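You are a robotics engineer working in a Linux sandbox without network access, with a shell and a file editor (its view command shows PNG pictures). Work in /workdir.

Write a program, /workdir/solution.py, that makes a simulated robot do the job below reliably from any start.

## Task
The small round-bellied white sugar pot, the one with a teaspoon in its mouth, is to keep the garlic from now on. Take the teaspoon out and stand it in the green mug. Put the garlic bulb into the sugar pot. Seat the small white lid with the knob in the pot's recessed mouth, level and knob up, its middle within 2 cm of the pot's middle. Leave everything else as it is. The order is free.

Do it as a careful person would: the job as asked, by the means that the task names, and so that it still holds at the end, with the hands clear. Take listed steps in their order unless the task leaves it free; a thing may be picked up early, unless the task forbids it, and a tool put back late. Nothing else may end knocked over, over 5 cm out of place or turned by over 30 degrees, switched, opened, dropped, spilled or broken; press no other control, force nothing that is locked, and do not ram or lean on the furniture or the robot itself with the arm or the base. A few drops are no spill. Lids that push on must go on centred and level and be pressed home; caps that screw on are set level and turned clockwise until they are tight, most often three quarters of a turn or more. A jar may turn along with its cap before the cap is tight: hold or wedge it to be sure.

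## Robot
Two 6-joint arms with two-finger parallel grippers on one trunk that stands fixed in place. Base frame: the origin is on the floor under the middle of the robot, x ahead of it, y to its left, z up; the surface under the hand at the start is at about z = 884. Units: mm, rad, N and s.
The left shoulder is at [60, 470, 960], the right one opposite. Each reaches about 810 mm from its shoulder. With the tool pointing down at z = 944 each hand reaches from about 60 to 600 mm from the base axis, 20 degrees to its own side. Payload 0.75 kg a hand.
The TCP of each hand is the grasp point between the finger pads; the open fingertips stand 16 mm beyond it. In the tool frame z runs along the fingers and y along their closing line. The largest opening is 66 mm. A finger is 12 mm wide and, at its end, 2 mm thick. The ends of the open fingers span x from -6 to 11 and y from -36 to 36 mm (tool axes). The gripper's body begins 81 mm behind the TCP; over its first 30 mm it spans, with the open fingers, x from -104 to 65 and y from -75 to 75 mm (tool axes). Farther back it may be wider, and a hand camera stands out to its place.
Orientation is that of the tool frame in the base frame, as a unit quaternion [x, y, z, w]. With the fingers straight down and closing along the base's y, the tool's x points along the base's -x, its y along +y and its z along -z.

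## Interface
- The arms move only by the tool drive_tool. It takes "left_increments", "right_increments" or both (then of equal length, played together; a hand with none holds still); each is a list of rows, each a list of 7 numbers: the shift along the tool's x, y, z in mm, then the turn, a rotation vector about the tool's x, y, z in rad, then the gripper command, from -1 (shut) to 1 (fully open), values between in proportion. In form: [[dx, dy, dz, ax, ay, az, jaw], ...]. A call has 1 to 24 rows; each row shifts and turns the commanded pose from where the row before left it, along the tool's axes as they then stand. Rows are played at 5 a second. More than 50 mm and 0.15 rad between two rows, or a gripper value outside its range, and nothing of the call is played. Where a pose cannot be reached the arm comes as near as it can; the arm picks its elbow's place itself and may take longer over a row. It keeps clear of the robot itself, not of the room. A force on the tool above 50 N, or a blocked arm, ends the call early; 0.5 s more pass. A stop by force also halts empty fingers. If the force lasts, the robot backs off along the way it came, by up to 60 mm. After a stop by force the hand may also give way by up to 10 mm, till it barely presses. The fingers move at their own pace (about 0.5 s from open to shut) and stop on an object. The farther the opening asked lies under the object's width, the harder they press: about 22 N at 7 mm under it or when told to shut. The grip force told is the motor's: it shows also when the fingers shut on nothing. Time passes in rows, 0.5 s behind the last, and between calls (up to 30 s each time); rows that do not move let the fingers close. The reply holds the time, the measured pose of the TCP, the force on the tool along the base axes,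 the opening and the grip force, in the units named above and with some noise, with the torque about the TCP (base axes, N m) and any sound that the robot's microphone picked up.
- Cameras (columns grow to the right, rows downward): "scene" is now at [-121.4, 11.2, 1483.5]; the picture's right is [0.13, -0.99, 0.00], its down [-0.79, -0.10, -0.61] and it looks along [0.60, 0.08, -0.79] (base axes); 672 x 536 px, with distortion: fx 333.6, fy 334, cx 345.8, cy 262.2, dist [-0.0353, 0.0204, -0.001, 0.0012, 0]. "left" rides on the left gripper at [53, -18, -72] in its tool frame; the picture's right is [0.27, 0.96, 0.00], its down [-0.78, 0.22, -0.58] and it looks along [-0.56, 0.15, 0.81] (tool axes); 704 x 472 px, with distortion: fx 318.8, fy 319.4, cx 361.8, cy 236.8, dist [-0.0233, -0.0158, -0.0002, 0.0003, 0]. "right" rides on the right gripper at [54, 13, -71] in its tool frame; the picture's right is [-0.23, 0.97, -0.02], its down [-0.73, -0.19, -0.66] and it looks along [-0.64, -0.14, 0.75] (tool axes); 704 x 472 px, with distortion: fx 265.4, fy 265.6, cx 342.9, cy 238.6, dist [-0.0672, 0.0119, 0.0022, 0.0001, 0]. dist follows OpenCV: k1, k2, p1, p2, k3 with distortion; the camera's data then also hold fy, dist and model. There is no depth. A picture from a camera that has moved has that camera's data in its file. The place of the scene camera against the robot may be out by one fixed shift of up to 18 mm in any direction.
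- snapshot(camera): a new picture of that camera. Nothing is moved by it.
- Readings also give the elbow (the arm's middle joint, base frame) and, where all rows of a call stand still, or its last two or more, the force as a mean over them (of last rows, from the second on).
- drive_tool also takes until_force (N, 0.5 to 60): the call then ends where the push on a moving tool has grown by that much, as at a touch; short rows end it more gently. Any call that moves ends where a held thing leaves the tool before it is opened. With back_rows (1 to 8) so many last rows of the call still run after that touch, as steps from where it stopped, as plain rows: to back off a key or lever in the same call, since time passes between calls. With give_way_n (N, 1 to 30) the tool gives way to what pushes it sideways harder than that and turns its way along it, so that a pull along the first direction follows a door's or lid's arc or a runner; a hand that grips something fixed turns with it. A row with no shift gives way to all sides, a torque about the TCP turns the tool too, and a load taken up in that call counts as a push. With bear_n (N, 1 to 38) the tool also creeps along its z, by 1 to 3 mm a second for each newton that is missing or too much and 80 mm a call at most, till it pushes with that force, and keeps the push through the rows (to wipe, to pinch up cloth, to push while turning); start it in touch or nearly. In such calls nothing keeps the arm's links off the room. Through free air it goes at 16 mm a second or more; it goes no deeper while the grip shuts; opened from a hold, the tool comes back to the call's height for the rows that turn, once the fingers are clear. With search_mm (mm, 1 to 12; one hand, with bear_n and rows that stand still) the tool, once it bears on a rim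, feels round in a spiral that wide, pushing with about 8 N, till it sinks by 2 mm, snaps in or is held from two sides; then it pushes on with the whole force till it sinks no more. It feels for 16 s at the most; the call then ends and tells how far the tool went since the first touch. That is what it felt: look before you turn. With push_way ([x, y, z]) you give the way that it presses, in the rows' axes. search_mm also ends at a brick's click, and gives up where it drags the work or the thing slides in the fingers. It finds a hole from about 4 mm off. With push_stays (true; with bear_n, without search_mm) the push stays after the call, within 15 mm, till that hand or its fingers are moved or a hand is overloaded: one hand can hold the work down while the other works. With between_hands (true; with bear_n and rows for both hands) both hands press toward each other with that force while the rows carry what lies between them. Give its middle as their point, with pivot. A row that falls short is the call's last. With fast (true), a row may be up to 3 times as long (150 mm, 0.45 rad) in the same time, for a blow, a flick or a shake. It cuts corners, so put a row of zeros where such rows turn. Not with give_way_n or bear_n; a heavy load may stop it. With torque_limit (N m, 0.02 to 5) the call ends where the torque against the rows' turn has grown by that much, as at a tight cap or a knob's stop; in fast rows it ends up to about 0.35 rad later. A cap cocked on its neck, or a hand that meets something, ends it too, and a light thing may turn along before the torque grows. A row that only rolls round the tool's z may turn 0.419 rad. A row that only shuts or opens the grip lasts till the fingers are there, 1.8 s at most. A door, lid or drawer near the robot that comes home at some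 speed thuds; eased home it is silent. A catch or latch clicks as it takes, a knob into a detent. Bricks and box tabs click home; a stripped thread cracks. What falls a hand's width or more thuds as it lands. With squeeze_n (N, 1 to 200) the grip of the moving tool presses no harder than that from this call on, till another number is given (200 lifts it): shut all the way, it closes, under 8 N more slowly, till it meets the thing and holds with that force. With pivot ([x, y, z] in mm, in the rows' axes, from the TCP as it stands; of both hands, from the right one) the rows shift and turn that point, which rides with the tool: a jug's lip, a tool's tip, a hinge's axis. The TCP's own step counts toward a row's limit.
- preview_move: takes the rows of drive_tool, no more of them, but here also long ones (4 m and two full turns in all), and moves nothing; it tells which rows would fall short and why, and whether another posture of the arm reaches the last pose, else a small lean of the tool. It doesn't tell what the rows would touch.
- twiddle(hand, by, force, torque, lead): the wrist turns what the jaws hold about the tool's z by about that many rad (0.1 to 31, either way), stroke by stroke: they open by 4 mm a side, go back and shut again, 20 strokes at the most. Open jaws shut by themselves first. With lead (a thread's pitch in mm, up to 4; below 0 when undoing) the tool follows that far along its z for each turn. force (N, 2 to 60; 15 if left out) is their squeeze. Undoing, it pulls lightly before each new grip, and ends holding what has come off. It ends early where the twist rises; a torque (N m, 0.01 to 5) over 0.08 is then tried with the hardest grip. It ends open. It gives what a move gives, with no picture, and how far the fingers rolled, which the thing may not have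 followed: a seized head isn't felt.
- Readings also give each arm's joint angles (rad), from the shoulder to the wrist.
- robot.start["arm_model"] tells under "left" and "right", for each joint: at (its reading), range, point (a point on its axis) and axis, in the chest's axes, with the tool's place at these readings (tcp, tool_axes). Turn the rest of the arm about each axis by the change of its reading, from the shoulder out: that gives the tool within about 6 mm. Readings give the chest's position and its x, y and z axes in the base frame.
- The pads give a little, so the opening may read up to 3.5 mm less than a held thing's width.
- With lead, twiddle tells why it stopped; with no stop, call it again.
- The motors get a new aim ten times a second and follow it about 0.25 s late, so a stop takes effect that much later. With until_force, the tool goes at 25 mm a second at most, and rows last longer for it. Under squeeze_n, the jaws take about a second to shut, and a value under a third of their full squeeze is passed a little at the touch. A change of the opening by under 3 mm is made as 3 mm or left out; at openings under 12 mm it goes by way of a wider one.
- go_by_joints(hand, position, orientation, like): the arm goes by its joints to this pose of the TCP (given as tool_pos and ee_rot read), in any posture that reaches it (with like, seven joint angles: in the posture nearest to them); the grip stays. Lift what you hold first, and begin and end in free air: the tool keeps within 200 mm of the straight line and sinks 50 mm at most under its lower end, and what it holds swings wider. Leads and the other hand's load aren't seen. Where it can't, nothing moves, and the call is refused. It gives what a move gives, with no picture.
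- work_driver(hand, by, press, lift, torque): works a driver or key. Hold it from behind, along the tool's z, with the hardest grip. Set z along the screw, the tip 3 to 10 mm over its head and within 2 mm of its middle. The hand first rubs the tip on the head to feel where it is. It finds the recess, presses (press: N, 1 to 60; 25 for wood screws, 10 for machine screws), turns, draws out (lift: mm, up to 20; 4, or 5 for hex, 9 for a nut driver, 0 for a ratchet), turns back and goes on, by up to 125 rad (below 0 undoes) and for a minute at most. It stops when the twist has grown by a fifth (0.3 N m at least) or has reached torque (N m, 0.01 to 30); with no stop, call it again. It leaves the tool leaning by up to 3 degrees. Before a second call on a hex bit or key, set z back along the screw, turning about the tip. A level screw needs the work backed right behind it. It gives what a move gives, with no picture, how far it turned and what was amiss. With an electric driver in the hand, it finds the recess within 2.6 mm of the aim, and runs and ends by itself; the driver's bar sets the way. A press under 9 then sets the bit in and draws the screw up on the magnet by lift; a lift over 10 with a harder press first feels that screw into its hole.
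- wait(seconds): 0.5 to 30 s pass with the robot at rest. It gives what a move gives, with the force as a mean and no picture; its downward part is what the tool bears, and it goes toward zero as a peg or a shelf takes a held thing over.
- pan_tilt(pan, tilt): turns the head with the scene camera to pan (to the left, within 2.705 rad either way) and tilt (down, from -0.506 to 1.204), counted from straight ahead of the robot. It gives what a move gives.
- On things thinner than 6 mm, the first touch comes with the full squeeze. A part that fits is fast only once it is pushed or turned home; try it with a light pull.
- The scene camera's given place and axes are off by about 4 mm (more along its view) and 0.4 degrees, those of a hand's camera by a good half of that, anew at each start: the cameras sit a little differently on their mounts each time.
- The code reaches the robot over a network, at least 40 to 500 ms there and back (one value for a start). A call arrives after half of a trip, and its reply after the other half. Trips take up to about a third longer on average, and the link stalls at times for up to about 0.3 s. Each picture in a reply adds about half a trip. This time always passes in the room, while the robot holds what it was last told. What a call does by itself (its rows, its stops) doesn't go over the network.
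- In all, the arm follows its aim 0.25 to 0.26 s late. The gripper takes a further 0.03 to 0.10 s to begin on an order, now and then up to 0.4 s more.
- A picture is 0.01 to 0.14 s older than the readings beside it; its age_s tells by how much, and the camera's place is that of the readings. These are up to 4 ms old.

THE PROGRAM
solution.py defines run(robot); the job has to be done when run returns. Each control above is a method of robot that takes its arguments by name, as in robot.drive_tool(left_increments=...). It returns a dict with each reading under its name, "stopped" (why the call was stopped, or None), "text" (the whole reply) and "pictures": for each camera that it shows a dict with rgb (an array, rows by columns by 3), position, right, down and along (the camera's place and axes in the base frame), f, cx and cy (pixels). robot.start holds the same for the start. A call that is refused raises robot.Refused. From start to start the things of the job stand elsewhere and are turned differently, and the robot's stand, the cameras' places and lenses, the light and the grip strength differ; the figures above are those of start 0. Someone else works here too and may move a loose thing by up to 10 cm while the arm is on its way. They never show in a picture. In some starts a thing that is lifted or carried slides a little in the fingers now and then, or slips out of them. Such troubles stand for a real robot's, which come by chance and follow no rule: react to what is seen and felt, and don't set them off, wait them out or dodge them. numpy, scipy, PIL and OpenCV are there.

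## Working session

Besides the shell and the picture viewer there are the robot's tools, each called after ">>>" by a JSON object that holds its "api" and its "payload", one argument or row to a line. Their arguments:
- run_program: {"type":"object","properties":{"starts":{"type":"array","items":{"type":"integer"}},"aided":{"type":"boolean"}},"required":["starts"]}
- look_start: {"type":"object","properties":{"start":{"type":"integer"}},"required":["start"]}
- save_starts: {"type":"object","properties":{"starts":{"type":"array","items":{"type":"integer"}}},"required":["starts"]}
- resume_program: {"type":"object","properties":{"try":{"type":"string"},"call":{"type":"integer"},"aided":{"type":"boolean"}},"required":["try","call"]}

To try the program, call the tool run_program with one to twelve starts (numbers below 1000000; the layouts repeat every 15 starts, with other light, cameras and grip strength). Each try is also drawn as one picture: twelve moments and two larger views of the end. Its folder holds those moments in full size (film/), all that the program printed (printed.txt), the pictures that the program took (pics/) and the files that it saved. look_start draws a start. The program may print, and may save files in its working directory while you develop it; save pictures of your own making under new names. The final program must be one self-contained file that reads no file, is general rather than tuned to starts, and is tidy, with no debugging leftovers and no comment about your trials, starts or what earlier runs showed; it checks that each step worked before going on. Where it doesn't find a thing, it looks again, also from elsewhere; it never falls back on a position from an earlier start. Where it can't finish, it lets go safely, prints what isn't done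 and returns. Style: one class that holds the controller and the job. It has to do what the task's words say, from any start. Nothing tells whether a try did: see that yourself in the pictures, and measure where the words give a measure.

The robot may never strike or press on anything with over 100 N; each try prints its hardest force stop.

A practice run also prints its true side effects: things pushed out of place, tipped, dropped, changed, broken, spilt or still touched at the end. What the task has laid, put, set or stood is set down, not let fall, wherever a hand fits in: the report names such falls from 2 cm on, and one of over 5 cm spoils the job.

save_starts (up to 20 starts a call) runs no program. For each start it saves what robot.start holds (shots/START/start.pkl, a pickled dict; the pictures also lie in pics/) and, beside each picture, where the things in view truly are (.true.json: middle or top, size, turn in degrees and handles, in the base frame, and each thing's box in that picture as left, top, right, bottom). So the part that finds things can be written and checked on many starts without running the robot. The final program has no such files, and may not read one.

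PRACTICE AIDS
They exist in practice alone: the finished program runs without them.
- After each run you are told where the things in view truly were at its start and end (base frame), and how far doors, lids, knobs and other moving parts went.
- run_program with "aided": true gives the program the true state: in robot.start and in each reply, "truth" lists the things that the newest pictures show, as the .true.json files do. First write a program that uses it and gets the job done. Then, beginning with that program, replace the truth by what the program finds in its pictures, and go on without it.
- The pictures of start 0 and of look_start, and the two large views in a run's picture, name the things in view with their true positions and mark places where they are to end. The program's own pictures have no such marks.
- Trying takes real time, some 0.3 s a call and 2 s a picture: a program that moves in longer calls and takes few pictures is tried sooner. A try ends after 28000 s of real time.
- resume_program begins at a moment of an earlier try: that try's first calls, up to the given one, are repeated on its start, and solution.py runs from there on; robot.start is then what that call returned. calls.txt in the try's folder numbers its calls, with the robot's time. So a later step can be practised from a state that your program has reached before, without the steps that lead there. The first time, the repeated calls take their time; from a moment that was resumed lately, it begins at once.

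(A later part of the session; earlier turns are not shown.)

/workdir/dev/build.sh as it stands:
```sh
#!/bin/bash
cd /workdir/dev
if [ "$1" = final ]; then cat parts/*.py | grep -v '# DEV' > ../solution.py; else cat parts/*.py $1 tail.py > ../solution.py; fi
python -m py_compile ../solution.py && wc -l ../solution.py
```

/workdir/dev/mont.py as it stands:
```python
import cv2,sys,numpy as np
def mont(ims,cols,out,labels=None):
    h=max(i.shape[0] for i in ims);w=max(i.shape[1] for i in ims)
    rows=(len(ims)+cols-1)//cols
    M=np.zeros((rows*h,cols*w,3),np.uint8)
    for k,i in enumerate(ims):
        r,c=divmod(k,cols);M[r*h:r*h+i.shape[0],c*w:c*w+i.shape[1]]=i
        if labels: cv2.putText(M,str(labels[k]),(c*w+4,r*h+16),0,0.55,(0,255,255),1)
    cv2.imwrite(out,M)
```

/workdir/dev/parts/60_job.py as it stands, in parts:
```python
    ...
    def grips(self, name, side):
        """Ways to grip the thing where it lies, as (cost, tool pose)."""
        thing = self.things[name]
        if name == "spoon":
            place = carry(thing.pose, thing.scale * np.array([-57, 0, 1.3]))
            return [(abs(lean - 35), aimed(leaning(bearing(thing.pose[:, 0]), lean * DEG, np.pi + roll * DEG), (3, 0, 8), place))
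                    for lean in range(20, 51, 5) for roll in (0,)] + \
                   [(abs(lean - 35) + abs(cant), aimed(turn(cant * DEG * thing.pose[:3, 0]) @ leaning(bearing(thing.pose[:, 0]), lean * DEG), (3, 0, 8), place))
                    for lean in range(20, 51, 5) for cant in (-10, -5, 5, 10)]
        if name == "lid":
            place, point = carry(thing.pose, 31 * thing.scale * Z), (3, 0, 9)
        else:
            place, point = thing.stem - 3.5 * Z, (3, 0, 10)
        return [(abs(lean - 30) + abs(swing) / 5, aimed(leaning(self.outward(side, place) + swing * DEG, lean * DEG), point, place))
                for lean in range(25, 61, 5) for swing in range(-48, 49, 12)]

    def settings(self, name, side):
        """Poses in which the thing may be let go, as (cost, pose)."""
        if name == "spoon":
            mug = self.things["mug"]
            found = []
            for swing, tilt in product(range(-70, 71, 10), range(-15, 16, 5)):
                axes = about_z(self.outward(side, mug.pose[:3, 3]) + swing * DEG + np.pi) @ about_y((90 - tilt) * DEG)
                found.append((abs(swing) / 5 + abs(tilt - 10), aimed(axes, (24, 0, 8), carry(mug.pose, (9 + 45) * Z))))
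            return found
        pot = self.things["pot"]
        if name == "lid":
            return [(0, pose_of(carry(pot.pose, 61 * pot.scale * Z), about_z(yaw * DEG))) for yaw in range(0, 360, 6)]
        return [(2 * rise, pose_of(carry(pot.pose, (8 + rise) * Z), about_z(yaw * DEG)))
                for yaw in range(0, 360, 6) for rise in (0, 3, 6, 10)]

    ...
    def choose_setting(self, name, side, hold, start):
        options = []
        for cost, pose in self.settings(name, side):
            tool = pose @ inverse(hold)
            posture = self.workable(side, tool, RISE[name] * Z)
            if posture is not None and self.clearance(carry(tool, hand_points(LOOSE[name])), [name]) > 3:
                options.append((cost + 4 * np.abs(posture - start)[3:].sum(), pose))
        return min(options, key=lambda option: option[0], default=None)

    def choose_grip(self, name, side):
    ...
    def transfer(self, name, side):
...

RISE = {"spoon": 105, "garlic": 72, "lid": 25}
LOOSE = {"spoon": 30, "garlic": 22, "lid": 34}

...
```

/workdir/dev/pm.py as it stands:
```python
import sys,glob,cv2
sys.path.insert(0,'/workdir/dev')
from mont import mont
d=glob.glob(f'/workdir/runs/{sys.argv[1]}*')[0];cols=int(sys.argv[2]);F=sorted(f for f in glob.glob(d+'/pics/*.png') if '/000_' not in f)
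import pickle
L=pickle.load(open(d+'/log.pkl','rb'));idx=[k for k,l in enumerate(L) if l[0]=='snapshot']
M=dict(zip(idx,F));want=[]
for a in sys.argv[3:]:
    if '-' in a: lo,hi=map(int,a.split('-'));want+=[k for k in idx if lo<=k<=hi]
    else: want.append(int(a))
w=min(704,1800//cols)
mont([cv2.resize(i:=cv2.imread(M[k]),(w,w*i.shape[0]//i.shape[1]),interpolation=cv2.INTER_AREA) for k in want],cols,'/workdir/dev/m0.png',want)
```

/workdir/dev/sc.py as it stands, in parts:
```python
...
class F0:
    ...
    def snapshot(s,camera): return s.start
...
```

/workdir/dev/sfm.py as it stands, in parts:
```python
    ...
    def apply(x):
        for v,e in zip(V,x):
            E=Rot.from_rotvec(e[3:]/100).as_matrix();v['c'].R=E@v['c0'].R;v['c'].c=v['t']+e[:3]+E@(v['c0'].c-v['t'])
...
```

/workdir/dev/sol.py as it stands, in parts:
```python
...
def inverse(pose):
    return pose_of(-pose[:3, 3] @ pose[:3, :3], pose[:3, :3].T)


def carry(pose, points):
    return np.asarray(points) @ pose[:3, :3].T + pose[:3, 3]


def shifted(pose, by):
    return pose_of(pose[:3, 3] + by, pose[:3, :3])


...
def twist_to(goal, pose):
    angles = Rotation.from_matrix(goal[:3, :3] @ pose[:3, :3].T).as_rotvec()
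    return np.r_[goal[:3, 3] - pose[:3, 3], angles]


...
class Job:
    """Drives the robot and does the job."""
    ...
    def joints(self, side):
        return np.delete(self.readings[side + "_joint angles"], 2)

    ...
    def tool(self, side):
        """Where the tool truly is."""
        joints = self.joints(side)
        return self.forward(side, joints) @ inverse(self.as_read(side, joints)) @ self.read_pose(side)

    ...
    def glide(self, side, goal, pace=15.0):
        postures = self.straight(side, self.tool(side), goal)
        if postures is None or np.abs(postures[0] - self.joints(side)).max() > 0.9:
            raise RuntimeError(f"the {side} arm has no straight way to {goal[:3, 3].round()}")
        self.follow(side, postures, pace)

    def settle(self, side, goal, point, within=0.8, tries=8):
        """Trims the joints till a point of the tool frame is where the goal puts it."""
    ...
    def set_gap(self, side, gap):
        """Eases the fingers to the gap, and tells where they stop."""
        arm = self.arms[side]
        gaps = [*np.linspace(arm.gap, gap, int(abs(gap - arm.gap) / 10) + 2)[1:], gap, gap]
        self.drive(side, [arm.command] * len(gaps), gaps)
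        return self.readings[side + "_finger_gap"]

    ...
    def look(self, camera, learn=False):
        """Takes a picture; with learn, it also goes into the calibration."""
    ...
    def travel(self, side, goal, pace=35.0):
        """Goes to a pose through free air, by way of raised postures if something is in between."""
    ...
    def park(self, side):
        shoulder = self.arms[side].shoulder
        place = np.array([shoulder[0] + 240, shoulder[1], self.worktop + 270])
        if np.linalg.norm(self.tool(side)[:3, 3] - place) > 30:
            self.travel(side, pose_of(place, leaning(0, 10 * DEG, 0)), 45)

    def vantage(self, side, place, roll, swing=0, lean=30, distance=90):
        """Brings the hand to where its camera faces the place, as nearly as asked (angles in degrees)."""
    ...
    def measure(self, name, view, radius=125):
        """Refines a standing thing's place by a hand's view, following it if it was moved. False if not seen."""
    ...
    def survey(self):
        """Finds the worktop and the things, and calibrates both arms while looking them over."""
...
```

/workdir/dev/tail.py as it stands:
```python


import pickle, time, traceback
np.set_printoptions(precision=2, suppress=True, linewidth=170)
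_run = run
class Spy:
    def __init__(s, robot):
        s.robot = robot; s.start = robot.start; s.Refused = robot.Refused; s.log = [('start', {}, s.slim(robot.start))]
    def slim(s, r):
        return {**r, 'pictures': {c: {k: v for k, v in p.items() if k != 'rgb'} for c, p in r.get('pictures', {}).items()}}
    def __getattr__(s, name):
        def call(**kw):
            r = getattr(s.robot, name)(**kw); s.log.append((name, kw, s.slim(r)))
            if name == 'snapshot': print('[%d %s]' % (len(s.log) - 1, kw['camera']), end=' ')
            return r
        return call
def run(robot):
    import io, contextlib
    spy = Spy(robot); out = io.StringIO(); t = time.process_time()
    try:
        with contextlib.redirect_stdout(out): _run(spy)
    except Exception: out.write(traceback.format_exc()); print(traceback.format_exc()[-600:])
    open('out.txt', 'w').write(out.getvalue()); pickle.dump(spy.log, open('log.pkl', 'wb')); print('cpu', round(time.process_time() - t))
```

View /workdir/runs/008_start4/film.png

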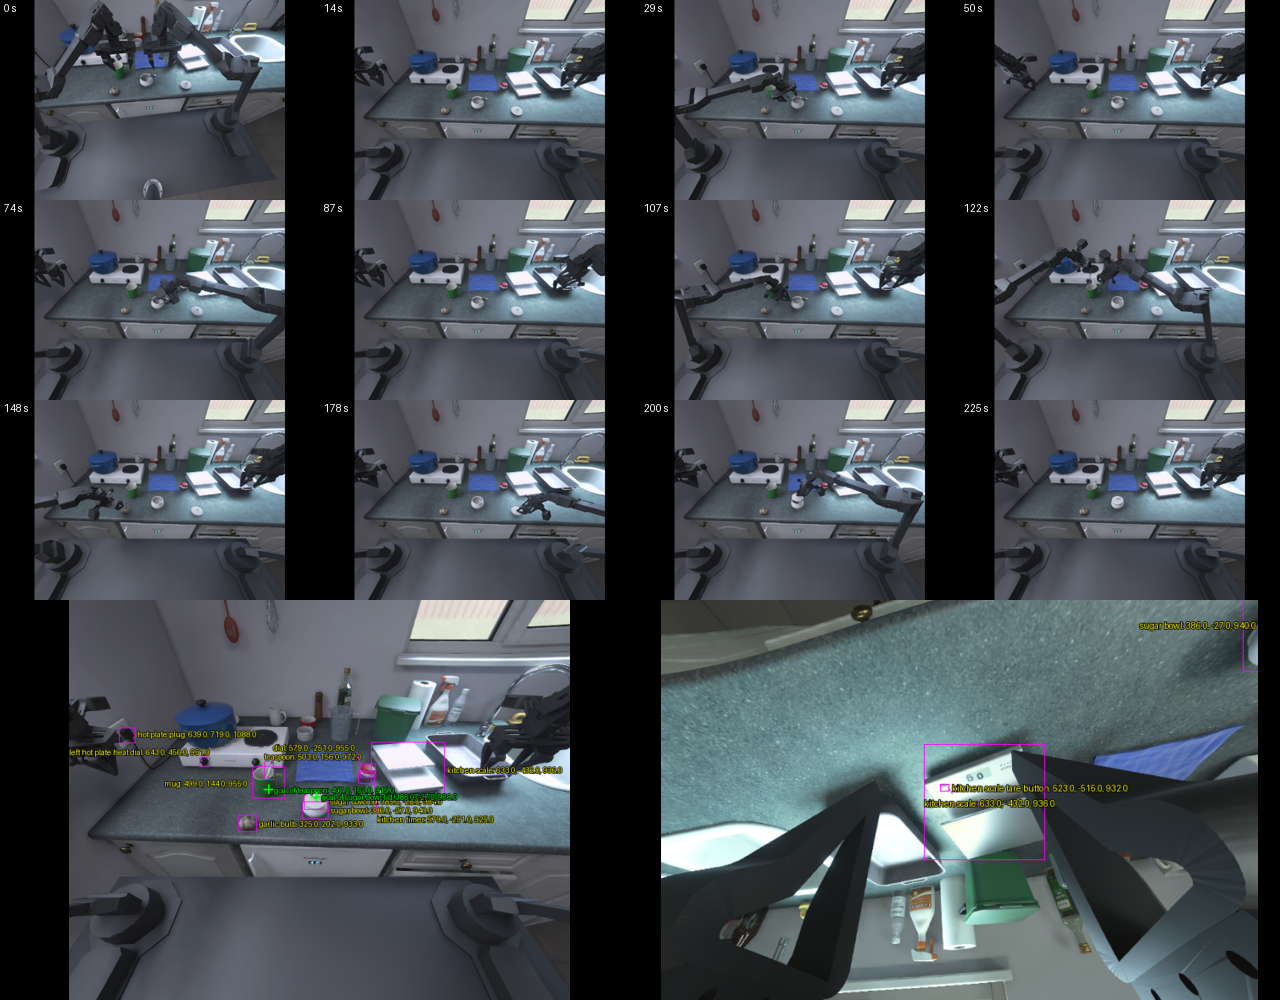

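```bash
cd /workdir; python dev/pm.py 008 4 59 63-79 85 95 112 116-135
```

```text
(no output)
```

View /workdir/dev/m0.png

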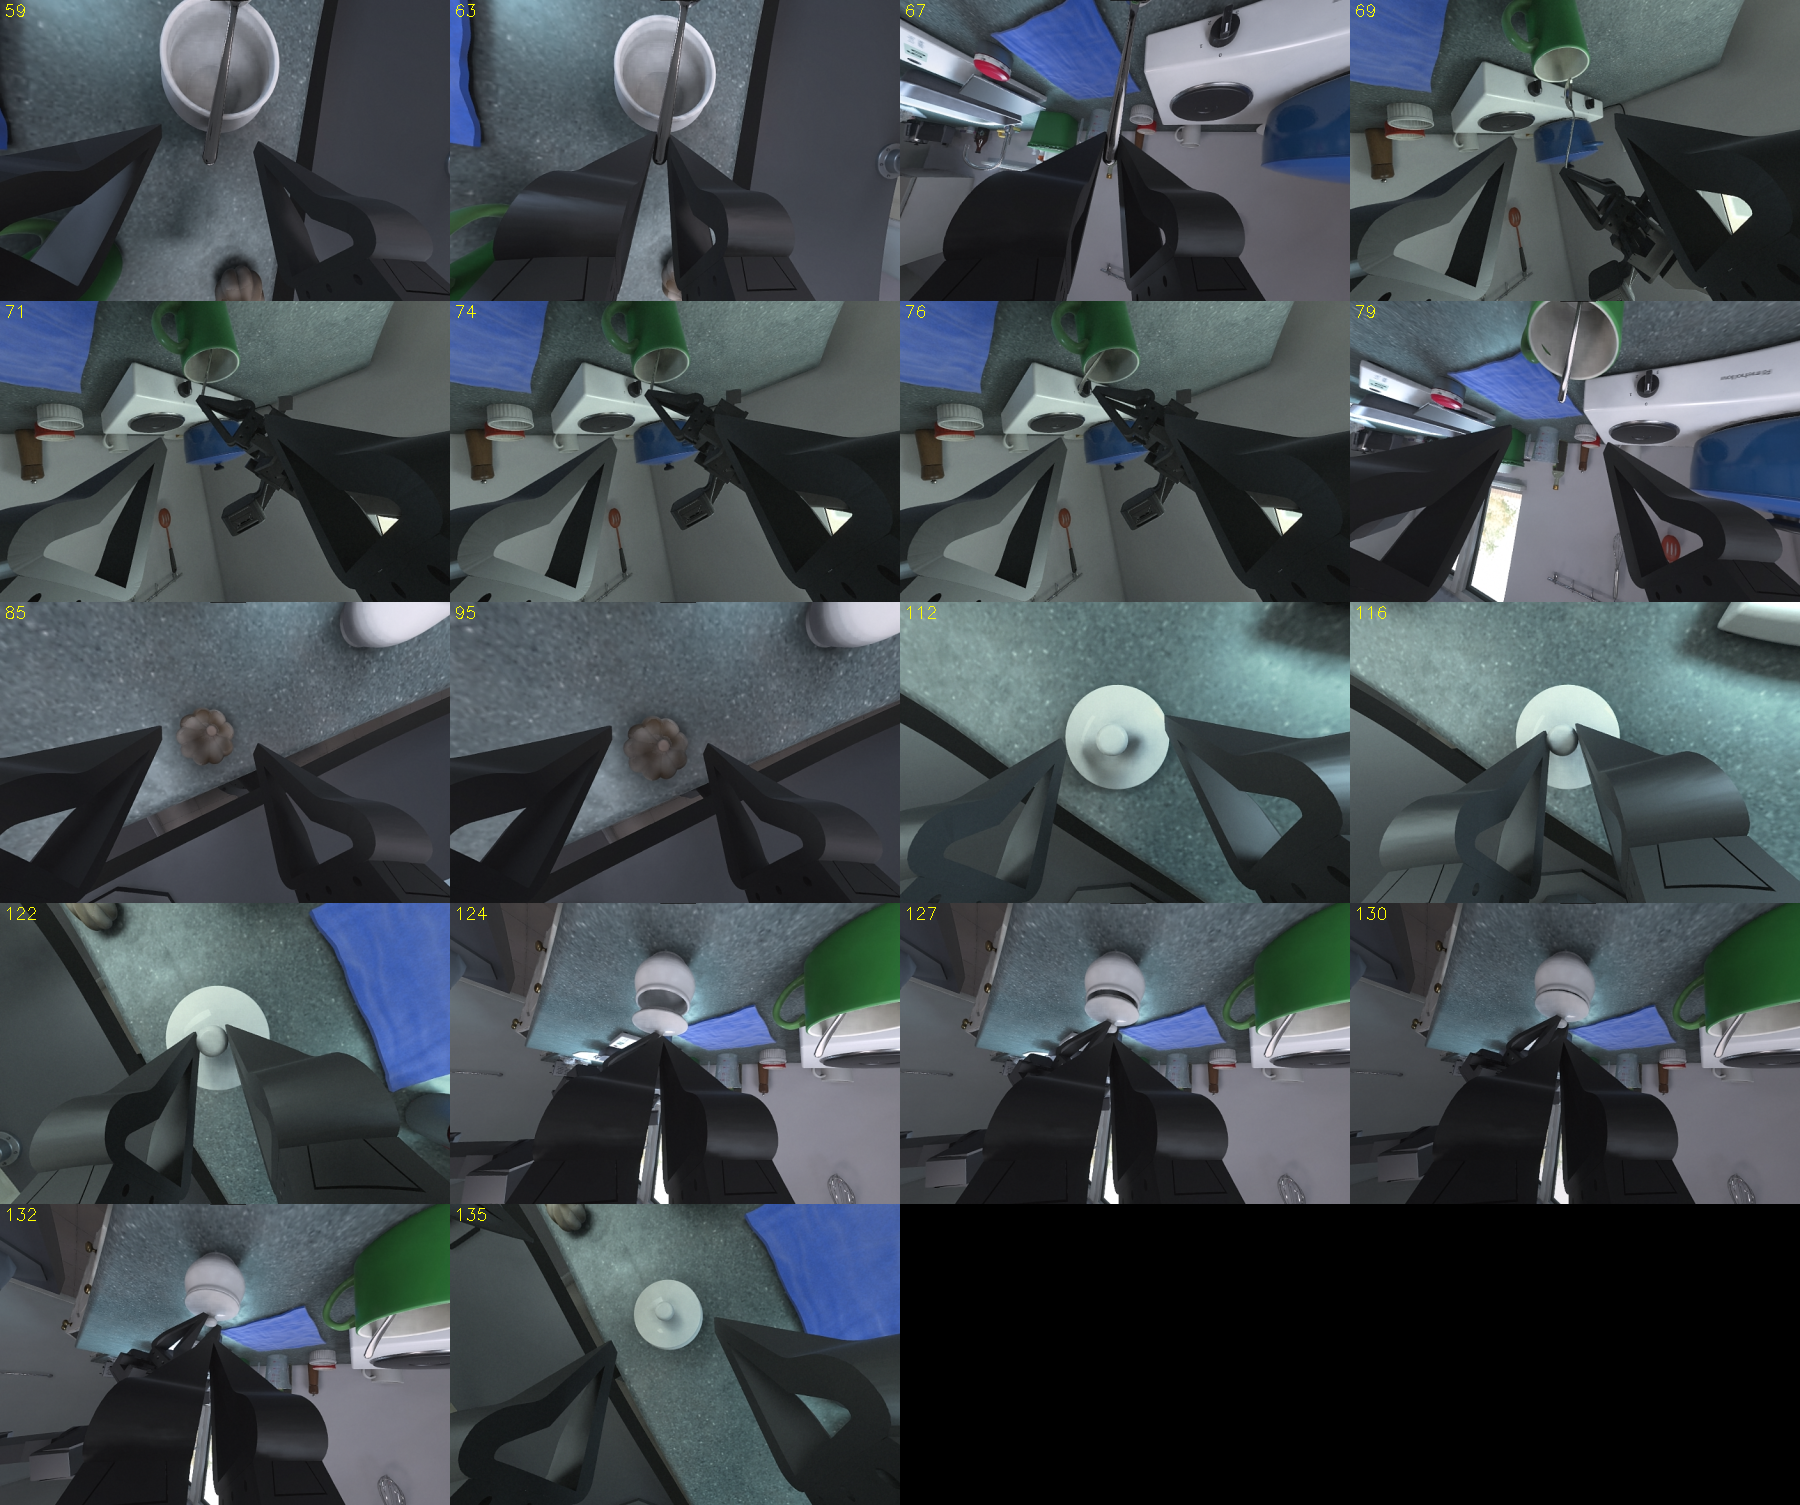

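```bash
cd /workdir; python - <<'E'
import pickle
L=pickle.load(open('runs/008_start4/log.pkl','rb'))
print(L[96][2]['text'][:900]);print([r[6] for r in L[96][1]['left_increments']])
for k in (74,76,79,127,130,132,135):
    print(k,[(t['name'],t.get('centre'),t.get('tilt'),t.get('foot_top_z')) for t in L[k][2]['truth'] if t['name'] in (('teaspoon',) if k<100 else ('sugar bowl lid','sugar bowl'))])
E
sed -n 93,97p runs/008_start4/calls.txt
cat > solution.py <<'E'
def run(robot):
    def tr():
        r=robot.snapshot(camera='left')
        return [(t['centre'],t['tilt'],t['yaw']) for t in r['truth'] if 'garlic' in t['name']]
    for g in (44,36,32,28,24,20,16,12,8):
        r=robot.drive_tool(left_increments=[[0,0,0,0,0,0,2*g/66-1]]*3,squeeze_n=4)
        print(g,r['left_finger_gap'],r['left_gripper_force'],r['stopped'],tr())
E
```

```text
t: 162.2
left_tool_pos: [334.8, 195.8, 964.8]
left_ee_rot: [0.927, -0.278, 0.245, 0.062]
left_ft_force: [-1.5, 4.7, -2.4]
left_mean force: [-0.57, 1.65, 3.41]
left_torque: [-0.36, -0.12, -0.08]
left_finger_gap: 0.0
left_gripper_force: 0.2
left_joint angles: [0.864, -0.124, 0.0, 2.129, -0.257, 0.663, -2.697]
left_elbow: [74.1, 453.1, 1264.8]
right_tool_pos: [299.9, -471.0, 1178.7]
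right_ee_rot: [0.011, 0.996, 0.016, 0.092]
right_ft_force: [0.5, 0.6, 4.4]
right_mean force: [8.77, 1.47, 6.97]
right_torque: [-0.05, 0.31, -0.03]
right_finger_gap: 66.1
right_gripper_force: 0.0
right_joint angles: [-0.037, -0.435, 0.0, 1.602, 0.038, 1.792, -0.003]
right_elbow: [-11.9, -467.1, 1257.0]
left joints allow a turn about the tool's z of: [0.349, -5.76]
chest position: [0.1, -0.0, 960.0]
chest axes: [[1.0, 0.0, 0.0], [0.0, 1.0, 0.0], [0.0, 0.0, 1.0]]
head pan, tilt: [0.0, 0.799]
stopped in row 9 (left 
[0.7142857142857142, 0.4285714285714284, 0.1428571428571428, -0.1428571428571429, -0.4285714285714287, -0.7142857142857142, -1.0, -1.0, -1.0]
74 [('teaspoon', [501.0, 158.0, 986.0], 79, [916.0, 1056.0])]
76 [('teaspoon', [503.0, 156.0, 972.0], 57, [910.0, 1035.0])]
79 [('teaspoon', [503.0, 156.0, 972.0], 57, [910.0, 1035.0])]
127 [('sugar bowl', [386.0, -27.0, 940.0], 0, [908.0, 973.0]), ('sugar bowl lid', [386.0, -27.0, 995.0], 0, [977.0, 1013.0])]
130 [('sugar bowl', [386.0, -27.0, 940.0], 0, [908.0, 973.0]), ('sugar bowl lid', [386.0, -28.0, 987.0], 0, [969.0, 1005.0])]
132 [('sugar bowl', [386.0, -27.0, 940.0], 0, [908.0, 973.0]), ('sugar bowl lid', [385.0, -28.0, 984.0], 0, [966.0, 1002.0])]
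135 [('sugar bowl', [386.0, -27.0, 940.0], 0, [908.0, 973.0]), ('sugar bowl lid', [385.0, -28.0, 984.0], 0, [966.0, 1002.0])]
93 158.0 s drive_tool
94 158.9 s drive_tool
95 159.0 s snapshot
96 162.2 s drive_tool
97 167.8 s drive_tool
```

>>> {"api": "resume_program", "payload": {
  "try": "008_start4",
  "call": 94,
  "aided": true
}}

```text
start 4: the program ran to its end; ended at 174 s after 18 calls; force stops 0; side effects: garlic is still touched; picture: runs/009_start4/film.png
truly, at the start (base frame, mm): teaspoon middle [386.0, -27.0, 978.0], turned -92.0 degrees; mug top [497.0, 162.0, 915.0], turned -82.0 degrees; garlic bulb middle [333.0, 193.0, 933.0], turned 104.0 degrees; sugar bowl middle [386.0, -27.0, 940.0], turned -92.0 degrees; sugar bowl lid middle [338.0, -301.0, 926.0], turned -76.0 degrees; mug middle [499.0, 144.0, 955.0], turned -82.0 degrees; dial middle [579.0, -251.0, 955.0], turned to 0.0 degrees (shut 0.0, open 355.0); kitchen timer middle [579.0, -251.0, 925.0], turned -67.0 degrees; right hot plate heat dial middle [635.0, 226.0, 951.0], turned to 210.0 degrees (shut 210.0, open 0.0)
truly, at the end (base frame, mm): teaspoon middle [503.0, 156.0, 972.0], turned 142.0 degrees; garlic bulb middle [332.0, 192.0, 933.0], turned 104.0 degrees; sugar bowl middle [386.0, -27.0, 940.0], turned -92.0 degrees; sugar bowl lid middle [338.0, -301.0, 926.0], turned -76.0 degrees; mug middle [499.0, 144.0, 955.0], turned -82.0 degrees; right hot plate heat dial middle [635.0, 226.0, 951.0], turned to 210.0 degrees (shut 210.0, open 0.0); kitchen scale tare button middle [523.0, -515.0, 932.0], slid to -0.0 (shut 0.0, open 2.0); left hot plate heat dial middle [643.0, 456.0, 951.0], turned to 210.0 degrees (shut 210.0, open 0.0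); dial middle [579.0, -251.0, 955.0], turned to 0.0 degrees (shut 0.0, open 355.0); kitchen scale middle [633.0, -432.0, 936.0], turned -81.0 degrees; kitchen timer middle [579.0, -251.0, 925.0], turned -67.0 degrees; dish cloth middle [677.0, -77.0, 911.0], its own corners [[547.0, 51.0, 913.0], [547.0, -198.0, 911.0], [799.0, -201.0, 911.0], [799.0, 49.0, 912.0]], 100% lying open
truly, parts that move: dial turns from 0 (shut) to 355 (open) degrees: 0 at the start, 0 to 0 on the way, 0 at the end; right hot plate heat dial turns from 210 (shut) to 0 (open) degrees: 210 at the start, 210 to 210 on the way, 210 at the end; left hot plate heat dial turns from 210 (shut) to 0 (open) degrees: 210 at the start, 210 to 210 on the way, 210 at the end; left unit top drawer slides from 0 (shut) to 380 (open) mm: 0 at the start, 0 to 0 on the way, 0 at the end; kitchen scale tare button slides from 0 (shut) to 2 (open) mm: -0 at the start, -0 to -0 on the way, -0 at the end
44 43.7 0.0 None [([333.0, 193.0, 933.0], 0, 104.0)]
36 35.3 0.0 None [([333.0, 193.0, 933.0], 0, 104.0)]
32 31.5 0.1 None [([333.0, 193.0, 933.0], 0, 104.0)]
28 27.4 0.1 None [([333.0, 193.0, 933.0], 0, 104.0)]
24 23.9 2.4 None [([332.0, 192.0, 933.0], 0, 104.0)]
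20 23.6 3.3 None [([332.0, 192.0, 933.0], 0, 104.0)]
16 23.6 3.4 None [([332.0, 192.0, 933.0], 0, 104.0)]
12 23.6 3.2 None [([332.0, 192.0, 933.0], 0, 104.0)]
8 23.6 3.8 None [([332.0, 192.0, 933.0], 0, 104.0)]
```

```bash
cd /workdir/dev; python - <<'E'
p='parts/60_job.py';s=open(p).read()
s=s.replace("place, point = thing.stem - 3.5 * Z, (3, 0, 10)","place, point = carry(thing.pose, 17 * Z), (3, 0, 12)")
s=s.replace("for rise in (0, 3, 6, 10)]","for rise in (48,)]").replace('"garlic": 72','"garlic": 28').replace('"garlic": 22','"garlic": 58').replace("[name]) > 3:","[name]) > 0:")
open(p,'w').write(s)
E
cat > x1.py <<'E'
def work(self):
    self.survey()
    self.transfer("spoon","left")
    name,side,other="garlic","left","right"
    pose = self.choose_grip(name, side)
    self.travel(side, shifted(pose, -65 * pose[:3, 2]))
    self.measure(name, self.look(side))
    pose = self.choose_grip(name, side)
    self.glide(side, shifted(pose, 4 * Z), 10)
    self.settle(side, pose, (3, 0, 9))
    self.look(side)
    print("gap", self.set_gap(side, 0), self.readings[side + "_gripper_force"])
    thing = self.things[name]
    thing.holder, thing.hold = side, inverse(self.tool(side)) @ thing.pose
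    self.glide(side, shifted(pose, 25 * Z), 8)
    self.look(side)
    goal = self.choose_setting(name, side, thing.hold, self.joints(side))[1] @ inverse(thing.hold)
    self.travel(side, shifted(goal, RISE[name] * Z), 20)
    self.settle(side, shifted(goal, RISE[name] * Z), (3,0,12))
    self.look(side)
    self.vantage(other, carry(goal, thing.hold[:3, 3]), 0, 0, 42, 90)
    self.look(other)
    self.glide(side, shifted(goal, 5 * Z), 8)
    self.settle(side, goal, (3,0,12))
    for k in range(1,12):
        g=shifted(goal,-2.5*k*Z);self.glide(side,g,5);self.look(other)
        e=twist_to(self.tool(side),g)[:3]
        print(k,'grip z',carry(self.tool(side),(3,0,12))[2]-self.worktop,e,self.readings['left_ft_force'],self.readings['left_finger_gap'],[t['centre'] for t in self.robot.log[-1][2]['truth'] if t['name'] in('garlic bulb','sugar bowl')])
        if e[2]>3: break
    self.glide(side,shifted(self.tool(side),3*Z),5)
    print(carry(self.tool(side),(3,0,12))[2]-self.worktop)
    self.look(other)
    self.arms[side].gap=self.readings['left_finger_gap']-8
    print(self.set_gap(side,self.readings['left_finger_gap']+4));self.look(side)
    self.glide(side, shifted(self.tool(side), -50 * goal[:3, 2] + 15 * Z), 10)
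    self.set_gap(side,66);self.look(side);del self.things[name]
    self.park('left');self.transfer('lid','right');self.park('right')
Job.work=work
E
./build.sh x1.py
```

```text
1057 ../solution.py
```

>>> {"api": "run_program", "payload": {
  "starts": [4],
  "aided": true
}}

```text
start 4: the program ran to its end; ended at 161 s after 92 calls; force stops 0; side effects: none; picture: runs/010_start4/film.png
truly, at the start (base frame, mm): teaspoon middle [386.0, -27.0, 978.0], turned -92.0 degrees; mug top [497.0, 162.0, 915.0], turned -82.0 degrees; garlic bulb middle [333.0, 193.0, 933.0], turned 104.0 degrees; sugar bowl middle [386.0, -27.0, 940.0], turned -92.0 degrees; sugar bowl lid middle [338.0, -301.0, 926.0], turned -76.0 degrees; mug middle [499.0, 144.0, 955.0], turned -82.0 degrees; dial middle [579.0, -251.0, 955.0], turned to 0.0 degrees (shut 0.0, open 355.0); kitchen timer middle [579.0, -251.0, 925.0], turned -67.0 degrees; right hot plate heat dial middle [635.0, 226.0, 951.0], turned to 210.0 degrees (shut 210.0, open 0.0)
truly, at the end (base frame, mm): garlic bulb middle [369.0, 98.0, 925.0], turned -66.0 degrees; sugar bowl middle [386.0, -27.0, 940.0], turned -92.0 degrees; sugar bowl lid middle [338.0, -301.0, 926.0], turned -76.0 degrees; mug middle [499.0, 144.0, 955.0], turned -82.0 degrees; dial middle [579.0, -251.0, 955.0], turned to 0.0 degrees (shut 0.0, open 355.0); dish cloth middle [677.0, -77.0, 911.0], its own corners [[547.0, 51.0, 913.0], [547.0, -198.0, 911.0], [799.0, -201.0, 911.0], [799.0, 49.0, 912.0]], 100% lying open; kitchen scale tare button middle [523.0, -515.0, 932.0], slid to -0.0 (shut 0.0, open 2.0); kitchen timer middle [579.0, -251.0, 925.0], turned -67.0 degrees; right hot plate heat dial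 middle [635.0, 226.0, 951.0], turned to 210.0 degrees (shut 210.0, open 0.0); kitchen scale middle [633.0, -432.0, 936.0], turned -81.0 degrees
truly, parts that move: dial turns from 0 (shut) to 355 (open) degrees: 0 at the start, 0 to 0 on the way, 0 at the end; right hot plate heat dial turns from 210 (shut) to 0 (open) degrees: 210 at the start, 210 to 210 on the way, 210 at the end; left hot plate heat dial turns from 210 (shut) to 0 (open) degrees: 210 at the start, 210 to 210 on the way, 210 at the end; kitchen scale tare button slides from 0 (shut) to 2 (open) mm: -0 at the start, -0 to -0 on the way, -0 at the end; left unit top drawer slides from 0 (shut) to 380 (open) mm: 0 at the start, 0 to 0 on the way, 0 at the end
)
    ~~~~~~~~~~~^^^^^^^^^^^^^^^^^^^^^^^^^^^^^^^^^^^^^^^^^
  File "solution.py", line 724, in travel
    self.follow(side, max(routes, key=lambda route: route[0])[1], pace)
    ~~~~~~~~~~~^^^^^^^^^^^^^^^^^^^^^^^^^^^^^^^^^^^^^^^^^^^^^^^^^^^^^^^^
  File "solution.py", line 528, in follow
    self.drive(side, commands)
    ~~~~~~~~~~^^^^^^^^^^^^^^^^
  File "solution.py", line 507, in drive
    raise RuntimeError(f"the {side} arm stopped: {reply['stopped']}")
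RuntimeError: the left arm stopped: stopped in row 15 (left hand): the held thing left the tool; the commanded pose is now the measured one

cpu 13
```

```bash
cd /workdir; d=$(ls -d runs/* | tail -1); echo $d; sed -n '/== spoon/,$p' $d/out.txt | tail -n +14
```

```text
runs/010_start4
```

```bash
cd /workdir; grep -A8 '79 left' runs/010_start4/out.txt | cut -c1-200; python - <<'E'
import pickle
L=pickle.load(open('runs/010_start4/log.pkl','rb'))
for k,(n,kw,r) in enumerate(L):
    if k<83: continue
    if n=='snapshot': print(k,[t for t in r['truth'] if 'garlic' in t['name']])
    else: print(k,r['t'],len(kw['left_increments']),r['left_tool_pos'],r['left_finger_gap'],r['left_gripper_force'])
print(L[-1][2]['text'][-400:])
E
python dev/pm.py 010 2 82-92
```

```text
83 146.6 1 [311.2, 230.3, 991.1] 65.4 0.0
84 [{'name': 'garlic bulb', 'centre': [333.0, 193.0, 933.0], 'size': [56.0, 56.0, 51.0], 'yaw': 104.0, 'tilt': 0, 'foot_top_z': [908.0, 959.0]}]
85 149.9 9 [327.2, 201.9, 935.2] 65.4 0.1
86 150.9 1 [326.7, 200.9, 932.2] 65.4 0.1
87 151.7 1 [327.0, 201.5, 931.4] 65.4 0.1
88 [{'name': 'garlic bulb', 'centre': [333.0, 193.0, 933.0], 'size': [56.0, 56.0, 51.0], 'yaw': 104.0, 'tilt': 0, 'foot_top_z': [908.0, 959.0]}]
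89 154.8 9 [327.7, 202.3, 931.2] 56.2 24.1
90 156.3 4 [327.1, 206.3, 953.4] 56.2 23.8
91 [{'name': 'garlic bulb', 'centre': [332.0, 197.0, 956.0], 'size': [56.0, 56.0, 51.0], 'yaw': 104.0, 'tilt': 1, 'foot_top_z': [930.0, 982.0]}]
92 160.8 18 [384.0, 4.6, 1040.3] 0.0 20.2
ght_joint angles: [-0.03, -0.424, 0.0, 1.576, 0.042, 1.813, 0.005]
right_elbow: [-9.1, -468.1, 1258.0]
left joints allow a turn about the tool's z of: [5.76, -0.175]
chest position: [0.1, -0.0, 960.0]
chest axes: [[1.0, 0.0, 0.0], [0.0, 1.0, 0.0], [0.0, 0.0, 1.0]]
head pan, tilt: [-0.002, 0.799]
stopped in row 15 (left hand): the held thing left the tool; the commanded pose is now the measured one
```

View /workdir/runs/010_start4/film.png

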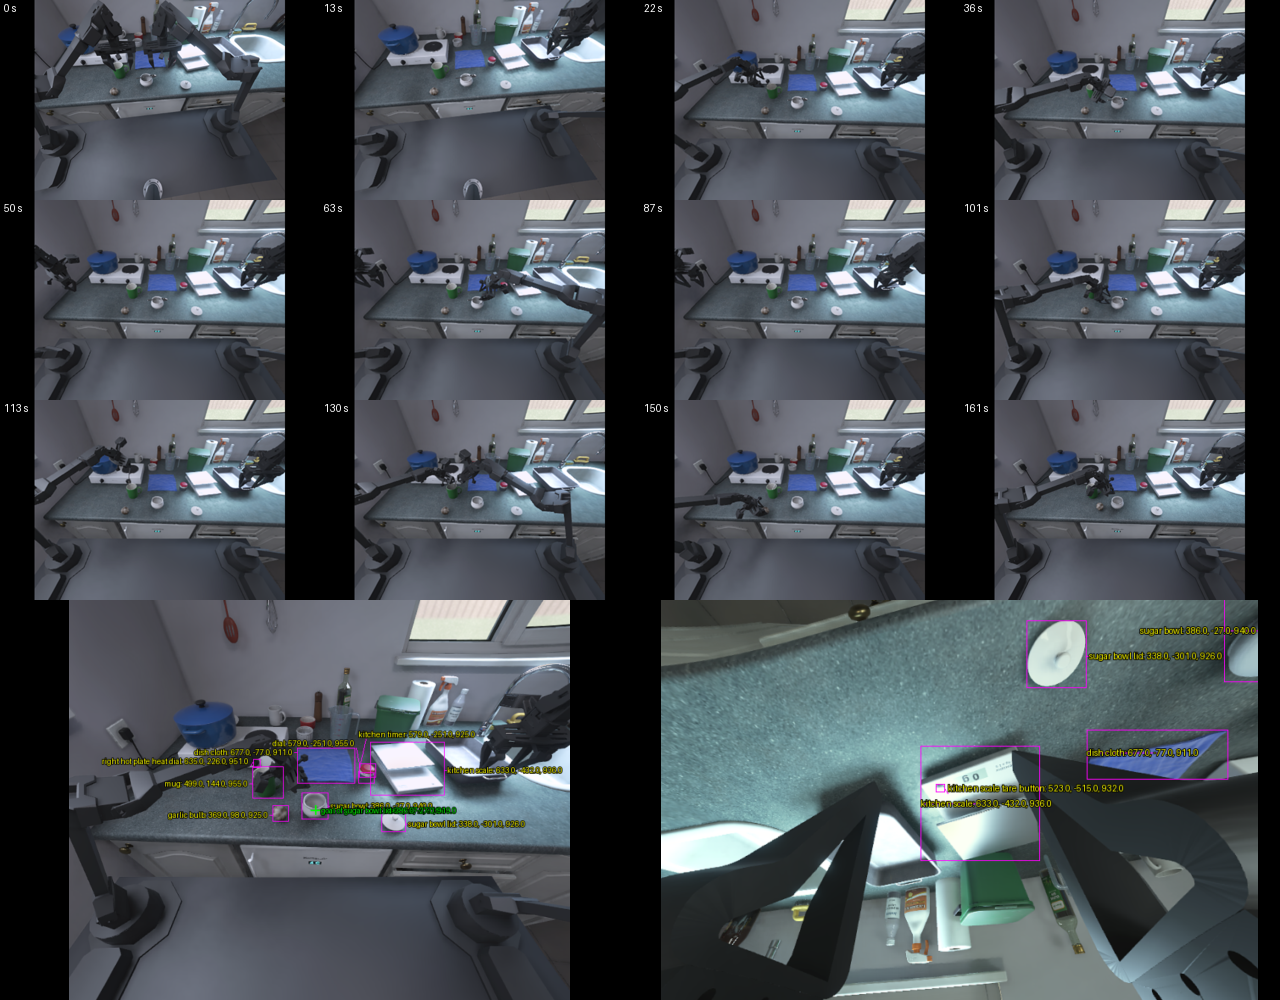

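```bash
cd /workdir; python - <<'E'
import pickle
L=pickle.load(open('runs/010_start4/log.pkl','rb'))
rows=L[92][1]['left_increments']
open('solution.py','w').write('''
import numpy as np
from scipy.spatial.transform import Rotation as R
ROWS=%r
def run(robot):
    for k in range(0,18,2):
        r=robot.drive_tool(left_increments=ROWS[k:k+2])
        s=robot.snapshot(camera='left')
        print(k,r['t'],r['left_finger_gap'],r['left_gripper_force'],r['stopped'],[(R.from_quat(r['left_ee_rot']).inv().apply(np.array(t['centre'])-r['left_tool_pos']).round(1),t['centre'],t['tilt']) for t in s['truth'] if 'garlic' in t['name']])
'''%rows)
E
```

```text
(no output)
```

>>> {"api": "resume_program", "payload": {
  "try": "010_start4",
  "call": 91,
  "aided": true
}}

```text
start 4: the program ran to its end; ended at 169 s after 18 calls; force stops 0; side effects: garlic on the floor; picture: runs/011_start4/film.png
truly, at the start (base frame, mm): teaspoon middle [386.0, -27.0, 978.0], turned -92.0 degrees; mug top [497.0, 162.0, 915.0], turned -82.0 degrees; garlic bulb middle [333.0, 193.0, 933.0], turned 104.0 degrees; sugar bowl middle [386.0, -27.0, 940.0], turned -92.0 degrees; sugar bowl lid middle [338.0, -301.0, 926.0], turned -76.0 degrees; mug middle [499.0, 144.0, 955.0], turned -82.0 degrees; dial middle [579.0, -251.0, 955.0], turned to 0.0 degrees (shut 0.0, open 355.0); kitchen timer middle [579.0, -251.0, 925.0], turned -67.0 degrees; right hot plate heat dial middle [635.0, 226.0, 951.0], turned to 210.0 degrees (shut 210.0, open 0.0)
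truly, at the end (base frame, mm): teaspoon middle [503.0, 156.0, 972.0], turned 140.0 degrees; mug top [497.0, 162.0, 915.0], turned -82.0 degrees; sugar bowl middle [386.0, -28.0, 940.0], turned -93.0 degrees; sugar bowl lid middle [338.0, -301.0, 926.0], turned -76.0 degrees; mug middle [499.0, 144.0, 955.0], turned -82.0 degrees; dial middle [579.0, -251.0, 955.0], turned to 0.0 degrees (shut 0.0, open 355.0); dish cloth middle [677.0, -77.0, 911.0], its own corners [[547.0, 51.0, 913.0], [547.0, -198.0, 911.0], [799.0, -201.0, 911.0], [799.0, 49.0, 912.0]], 100% lying open; kitchen timer middle [579.0, -251.0, 925.0], turned -67.0 degrees; kitchen scale tare button middle [523.0, -515.0, 932.0], slid to -0.0 (shut 0.0, open 2.0); kitchen scale middle [633.0, -432.0, 936.0], turned -81.0 degrees
truly, parts that move: dial turns from 0 (shut) to 355 (open) degrees: 0 at the start, 0 to 0 on the way, 0 at the end; right hot plate heat dial turns from 210 (shut) to 0 (open) degrees: 210 at the start, 210 to 210 on the way, 210 at the end; left hot plate heat dial turns from 210 (shut) to 0 (open) degrees: 210 at the start, 210 to 210 on the way, 210 at the end; left unit top drawer slides from 0 (shut) to 380 (open) mm: 0 at the start, 0 to 0 on the way, 0 at the end; kitchen scale tare button slides from 0 (shut) to 2 (open) mm: -0 at the start, -0 to -0 on the way, -0 at the end
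0 157.6 56.2 24.4 None [(array([10.4,  1.5,  3.5]), [340.0, 182.0, 964.0], 1)]
2 159.0 56.2 24.4 None [(array([10.9,  1.5,  2.5]), [355.0, 151.0, 982.0], 0)]
4 160.3 56.2 24.1 None [(array([11.3,  1.1,  2.4]), [366.0, 120.0, 996.0], 0)]
6 161.6 56.2 24.6 None [(array([10.7,  1.5,  2.7]), [374.0, 89.0, 1009.0], 1)]
8 162.9 55.9 23.5 None [(array([11.1,  1. ,  3.9]), [383.0, 59.0, 1020.0], 3)]
10 164.3 55.9 23.0 None [(array([10.6,  1.5,  4.1]), [385.0, 30.0, 1030.0], 3)]
12 166.3 0.0 19.2 stopped in row 2 (left hand): the held thing left the tool; the commanded pose is now the measured one [(array([-696.2,   92.7,  753.6]), [264.0, 198.0, 31.0], 40)]
14 167.6 0.0 19.3 None [(array([-698.9,  152. ,  765.8]), [226.0, 147.0, 25.0], 1)]
16 168.9 0.0 19.3 None [(array([-652.1,  131.7,  775.5]), [226.0, 147.0, 23.0], 0)]
```

```bash
cd /workdir/dev; ./build.sh x1.py
```

```text
1057 ../solution.py
```

>>> {"api": "run_program", "payload": {
  "starts": [0,3],
  "aided": true
}}

```text
start 0: the program ran to its end; ended at 238 s after 153 calls; force stops 0; side effects: none; picture: runs/012_start0/film.png
truly, at the start (base frame, mm): teaspoon middle [390.0, 27.0, 953.0], turned -73.0 degrees; garlic bulb middle [349.0, 197.0, 909.0], turned -63.0 degrees; sugar bowl middle [390.0, 26.0, 916.0], turned -73.0 degrees; sugar bowl lid middle [360.0, -178.0, 902.0], turned 7.0 degrees; mug middle [484.0, 171.0, 930.0], turned 84.0 degrees; dial middle [532.0, -191.0, 931.0], turned to 0.0 degrees (shut 0.0, open 355.0); kitchen timer middle [532.0, -191.0, 901.0], turned -123.0 degrees; right hot plate heat dial middle [638.0, 297.0, 926.0], turned to 210.0 degrees (shut 210.0, open 0.0)
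truly, at the end (base frame, mm): teaspoon middle [490.0, 150.0, 947.0], turned 140.0 degrees; garlic bulb middle [391.0, 29.0, 917.0], turned -74.0 degrees; sugar bowl middle [391.0, 29.0, 916.0], turned -73.0 degrees; sugar bowl lid middle [395.0, -78.0, 902.0], turned 21.0 degrees; dial middle [532.0, -191.0, 931.0], turned to 0.0 degrees (shut 0.0, open 355.0); kitchen timer middle [532.0, -191.0, 901.0], turned -123.0 degrees; mug middle [484.0, 171.0, 930.0], turned 84.0 degrees; dish cloth middle [706.0, 6.0, 887.0], its own corners [[568.0, 120.0, 889.0], [590.0, -123.0, 887.0], [835.0, -103.0, 887.0], [814.0, 139.0, 888.0]], 100% lying open; left hot plate heat dial middle [626.0, 521.0, 926.0], turned to 210.0 degrees (shut 210.0, open 0.0); right hot plate heat dial middle [638.0, 297.0, 926.0], turned to 210.0 degrees (shut 210.0, open 0.0)
truly, parts that move: dial turns from 0 (shut) to 355 (open) degrees: 0 at the start, 0 to 0 on the way, 0 at the end; right hot plate heat dial turns from 210 (shut) to 0 (open) degrees: 210 at the start, 210 to 210 on the way, 210 at the end; left hot plate heat dial turns from 210 (shut) to 0 (open) degrees: 210 at the start, 210 to 210 on the way, 210 at the end; kitchen scale tare button slides from 0 (shut) to 1 (open) mm: -0 at the start, -0 to -0 on the way, -0 at the end; left unit top drawer slides from 0 (shut) to 371 (open) mm: 0 at the start, 0 to 0 on the way, 0 at the end
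    ~~~~~~~~~~~^^^^^^^^^^^^^^^^^^^^^^^^^^^^^^^^^^^^^^^^^
  File "solution.py", line 724, in travel
    self.follow(side, max(routes, key=lambda route: route[0])[1], pace)
    ~~~~~~~~~~~^^^^^^^^^^^^^^^^^^^^^^^^^^^^^^^^^^^^^^^^^^^^^^^^^^^^^^^^
  File "solution.py", line 528, in follow
    self.drive(side, commands)
    ~~~~~~~~~~^^^^^^^^^^^^^^^^
  File "solution.py", line 507, in drive
    raise RuntimeError(f"the {side} arm stopped: {reply['stopped']}")
RuntimeError: the right arm stopped: stopped in row 10 (right hand): the held thing left the tool; the commanded pose is now the measured one

cpu 15

start 3: the program ran to its end; ended at 274 s after 177 calls; force stops 0; side effects: none; picture: runs/012_start3/film.png
truly, at the start (base frame, mm): teaspoon middle [485.0, -78.0, 988.0], turned -76.0 degrees; mug top [561.0, 194.0, 924.0], turned 159.0 degrees; garlic bulb middle [493.0, 90.0, 943.0], turned -43.0 degrees; sugar bowl middle [485.0, -78.0, 950.0], turned -76.0 degrees; sugar bowl lid middle [464.0, -249.0, 935.0], turned 54.0 degrees; mug middle [545.0, 200.0, 965.0], turned 159.0 degrees
truly, at the end (base frame, mm): teaspoon middle [580.0, 184.0, 988.0], turned 151.0 degrees; mug top [561.0, 194.0, 924.0], turned 159.0 degrees; sugar bowl middle [487.0, -76.0, 950.0], turned -75.0 degrees; sugar bowl lid middle [486.0, -77.0, 994.0], turned 74.0 degrees; mug middle [545.0, 200.0, 965.0], turned 159.0 degrees; kitchen scale tare button middle [661.0, -532.0, 941.0], slid to -0.0 (shut 0.0, open 2.0)
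truly, parts that move: dial turns from 0 (shut) to 355 (open) degrees: 0 at the start, 0 to 0 on the way, 0 at the end; kitchen scale tare button slides from 0 (shut) to 2 (open) mm: -0 at the start, -0 to -0 on the way, -0 at the end; right hot plate heat dial turns from 210 (shut) to 0 (open) degrees: 210 at the start, 210 to 210 on the way, 210 at the end; left hot plate heat dial turns from 210 (shut) to 0 (open) degrees: 210 at the start, 210 to 210 on the way, 210 at the end; left unit top drawer slides from 0 (shut) to 380 (open) mm: 66.7 at the start, 66.7 to 66.7 on the way, 66.7 at the end
cpu 14
```

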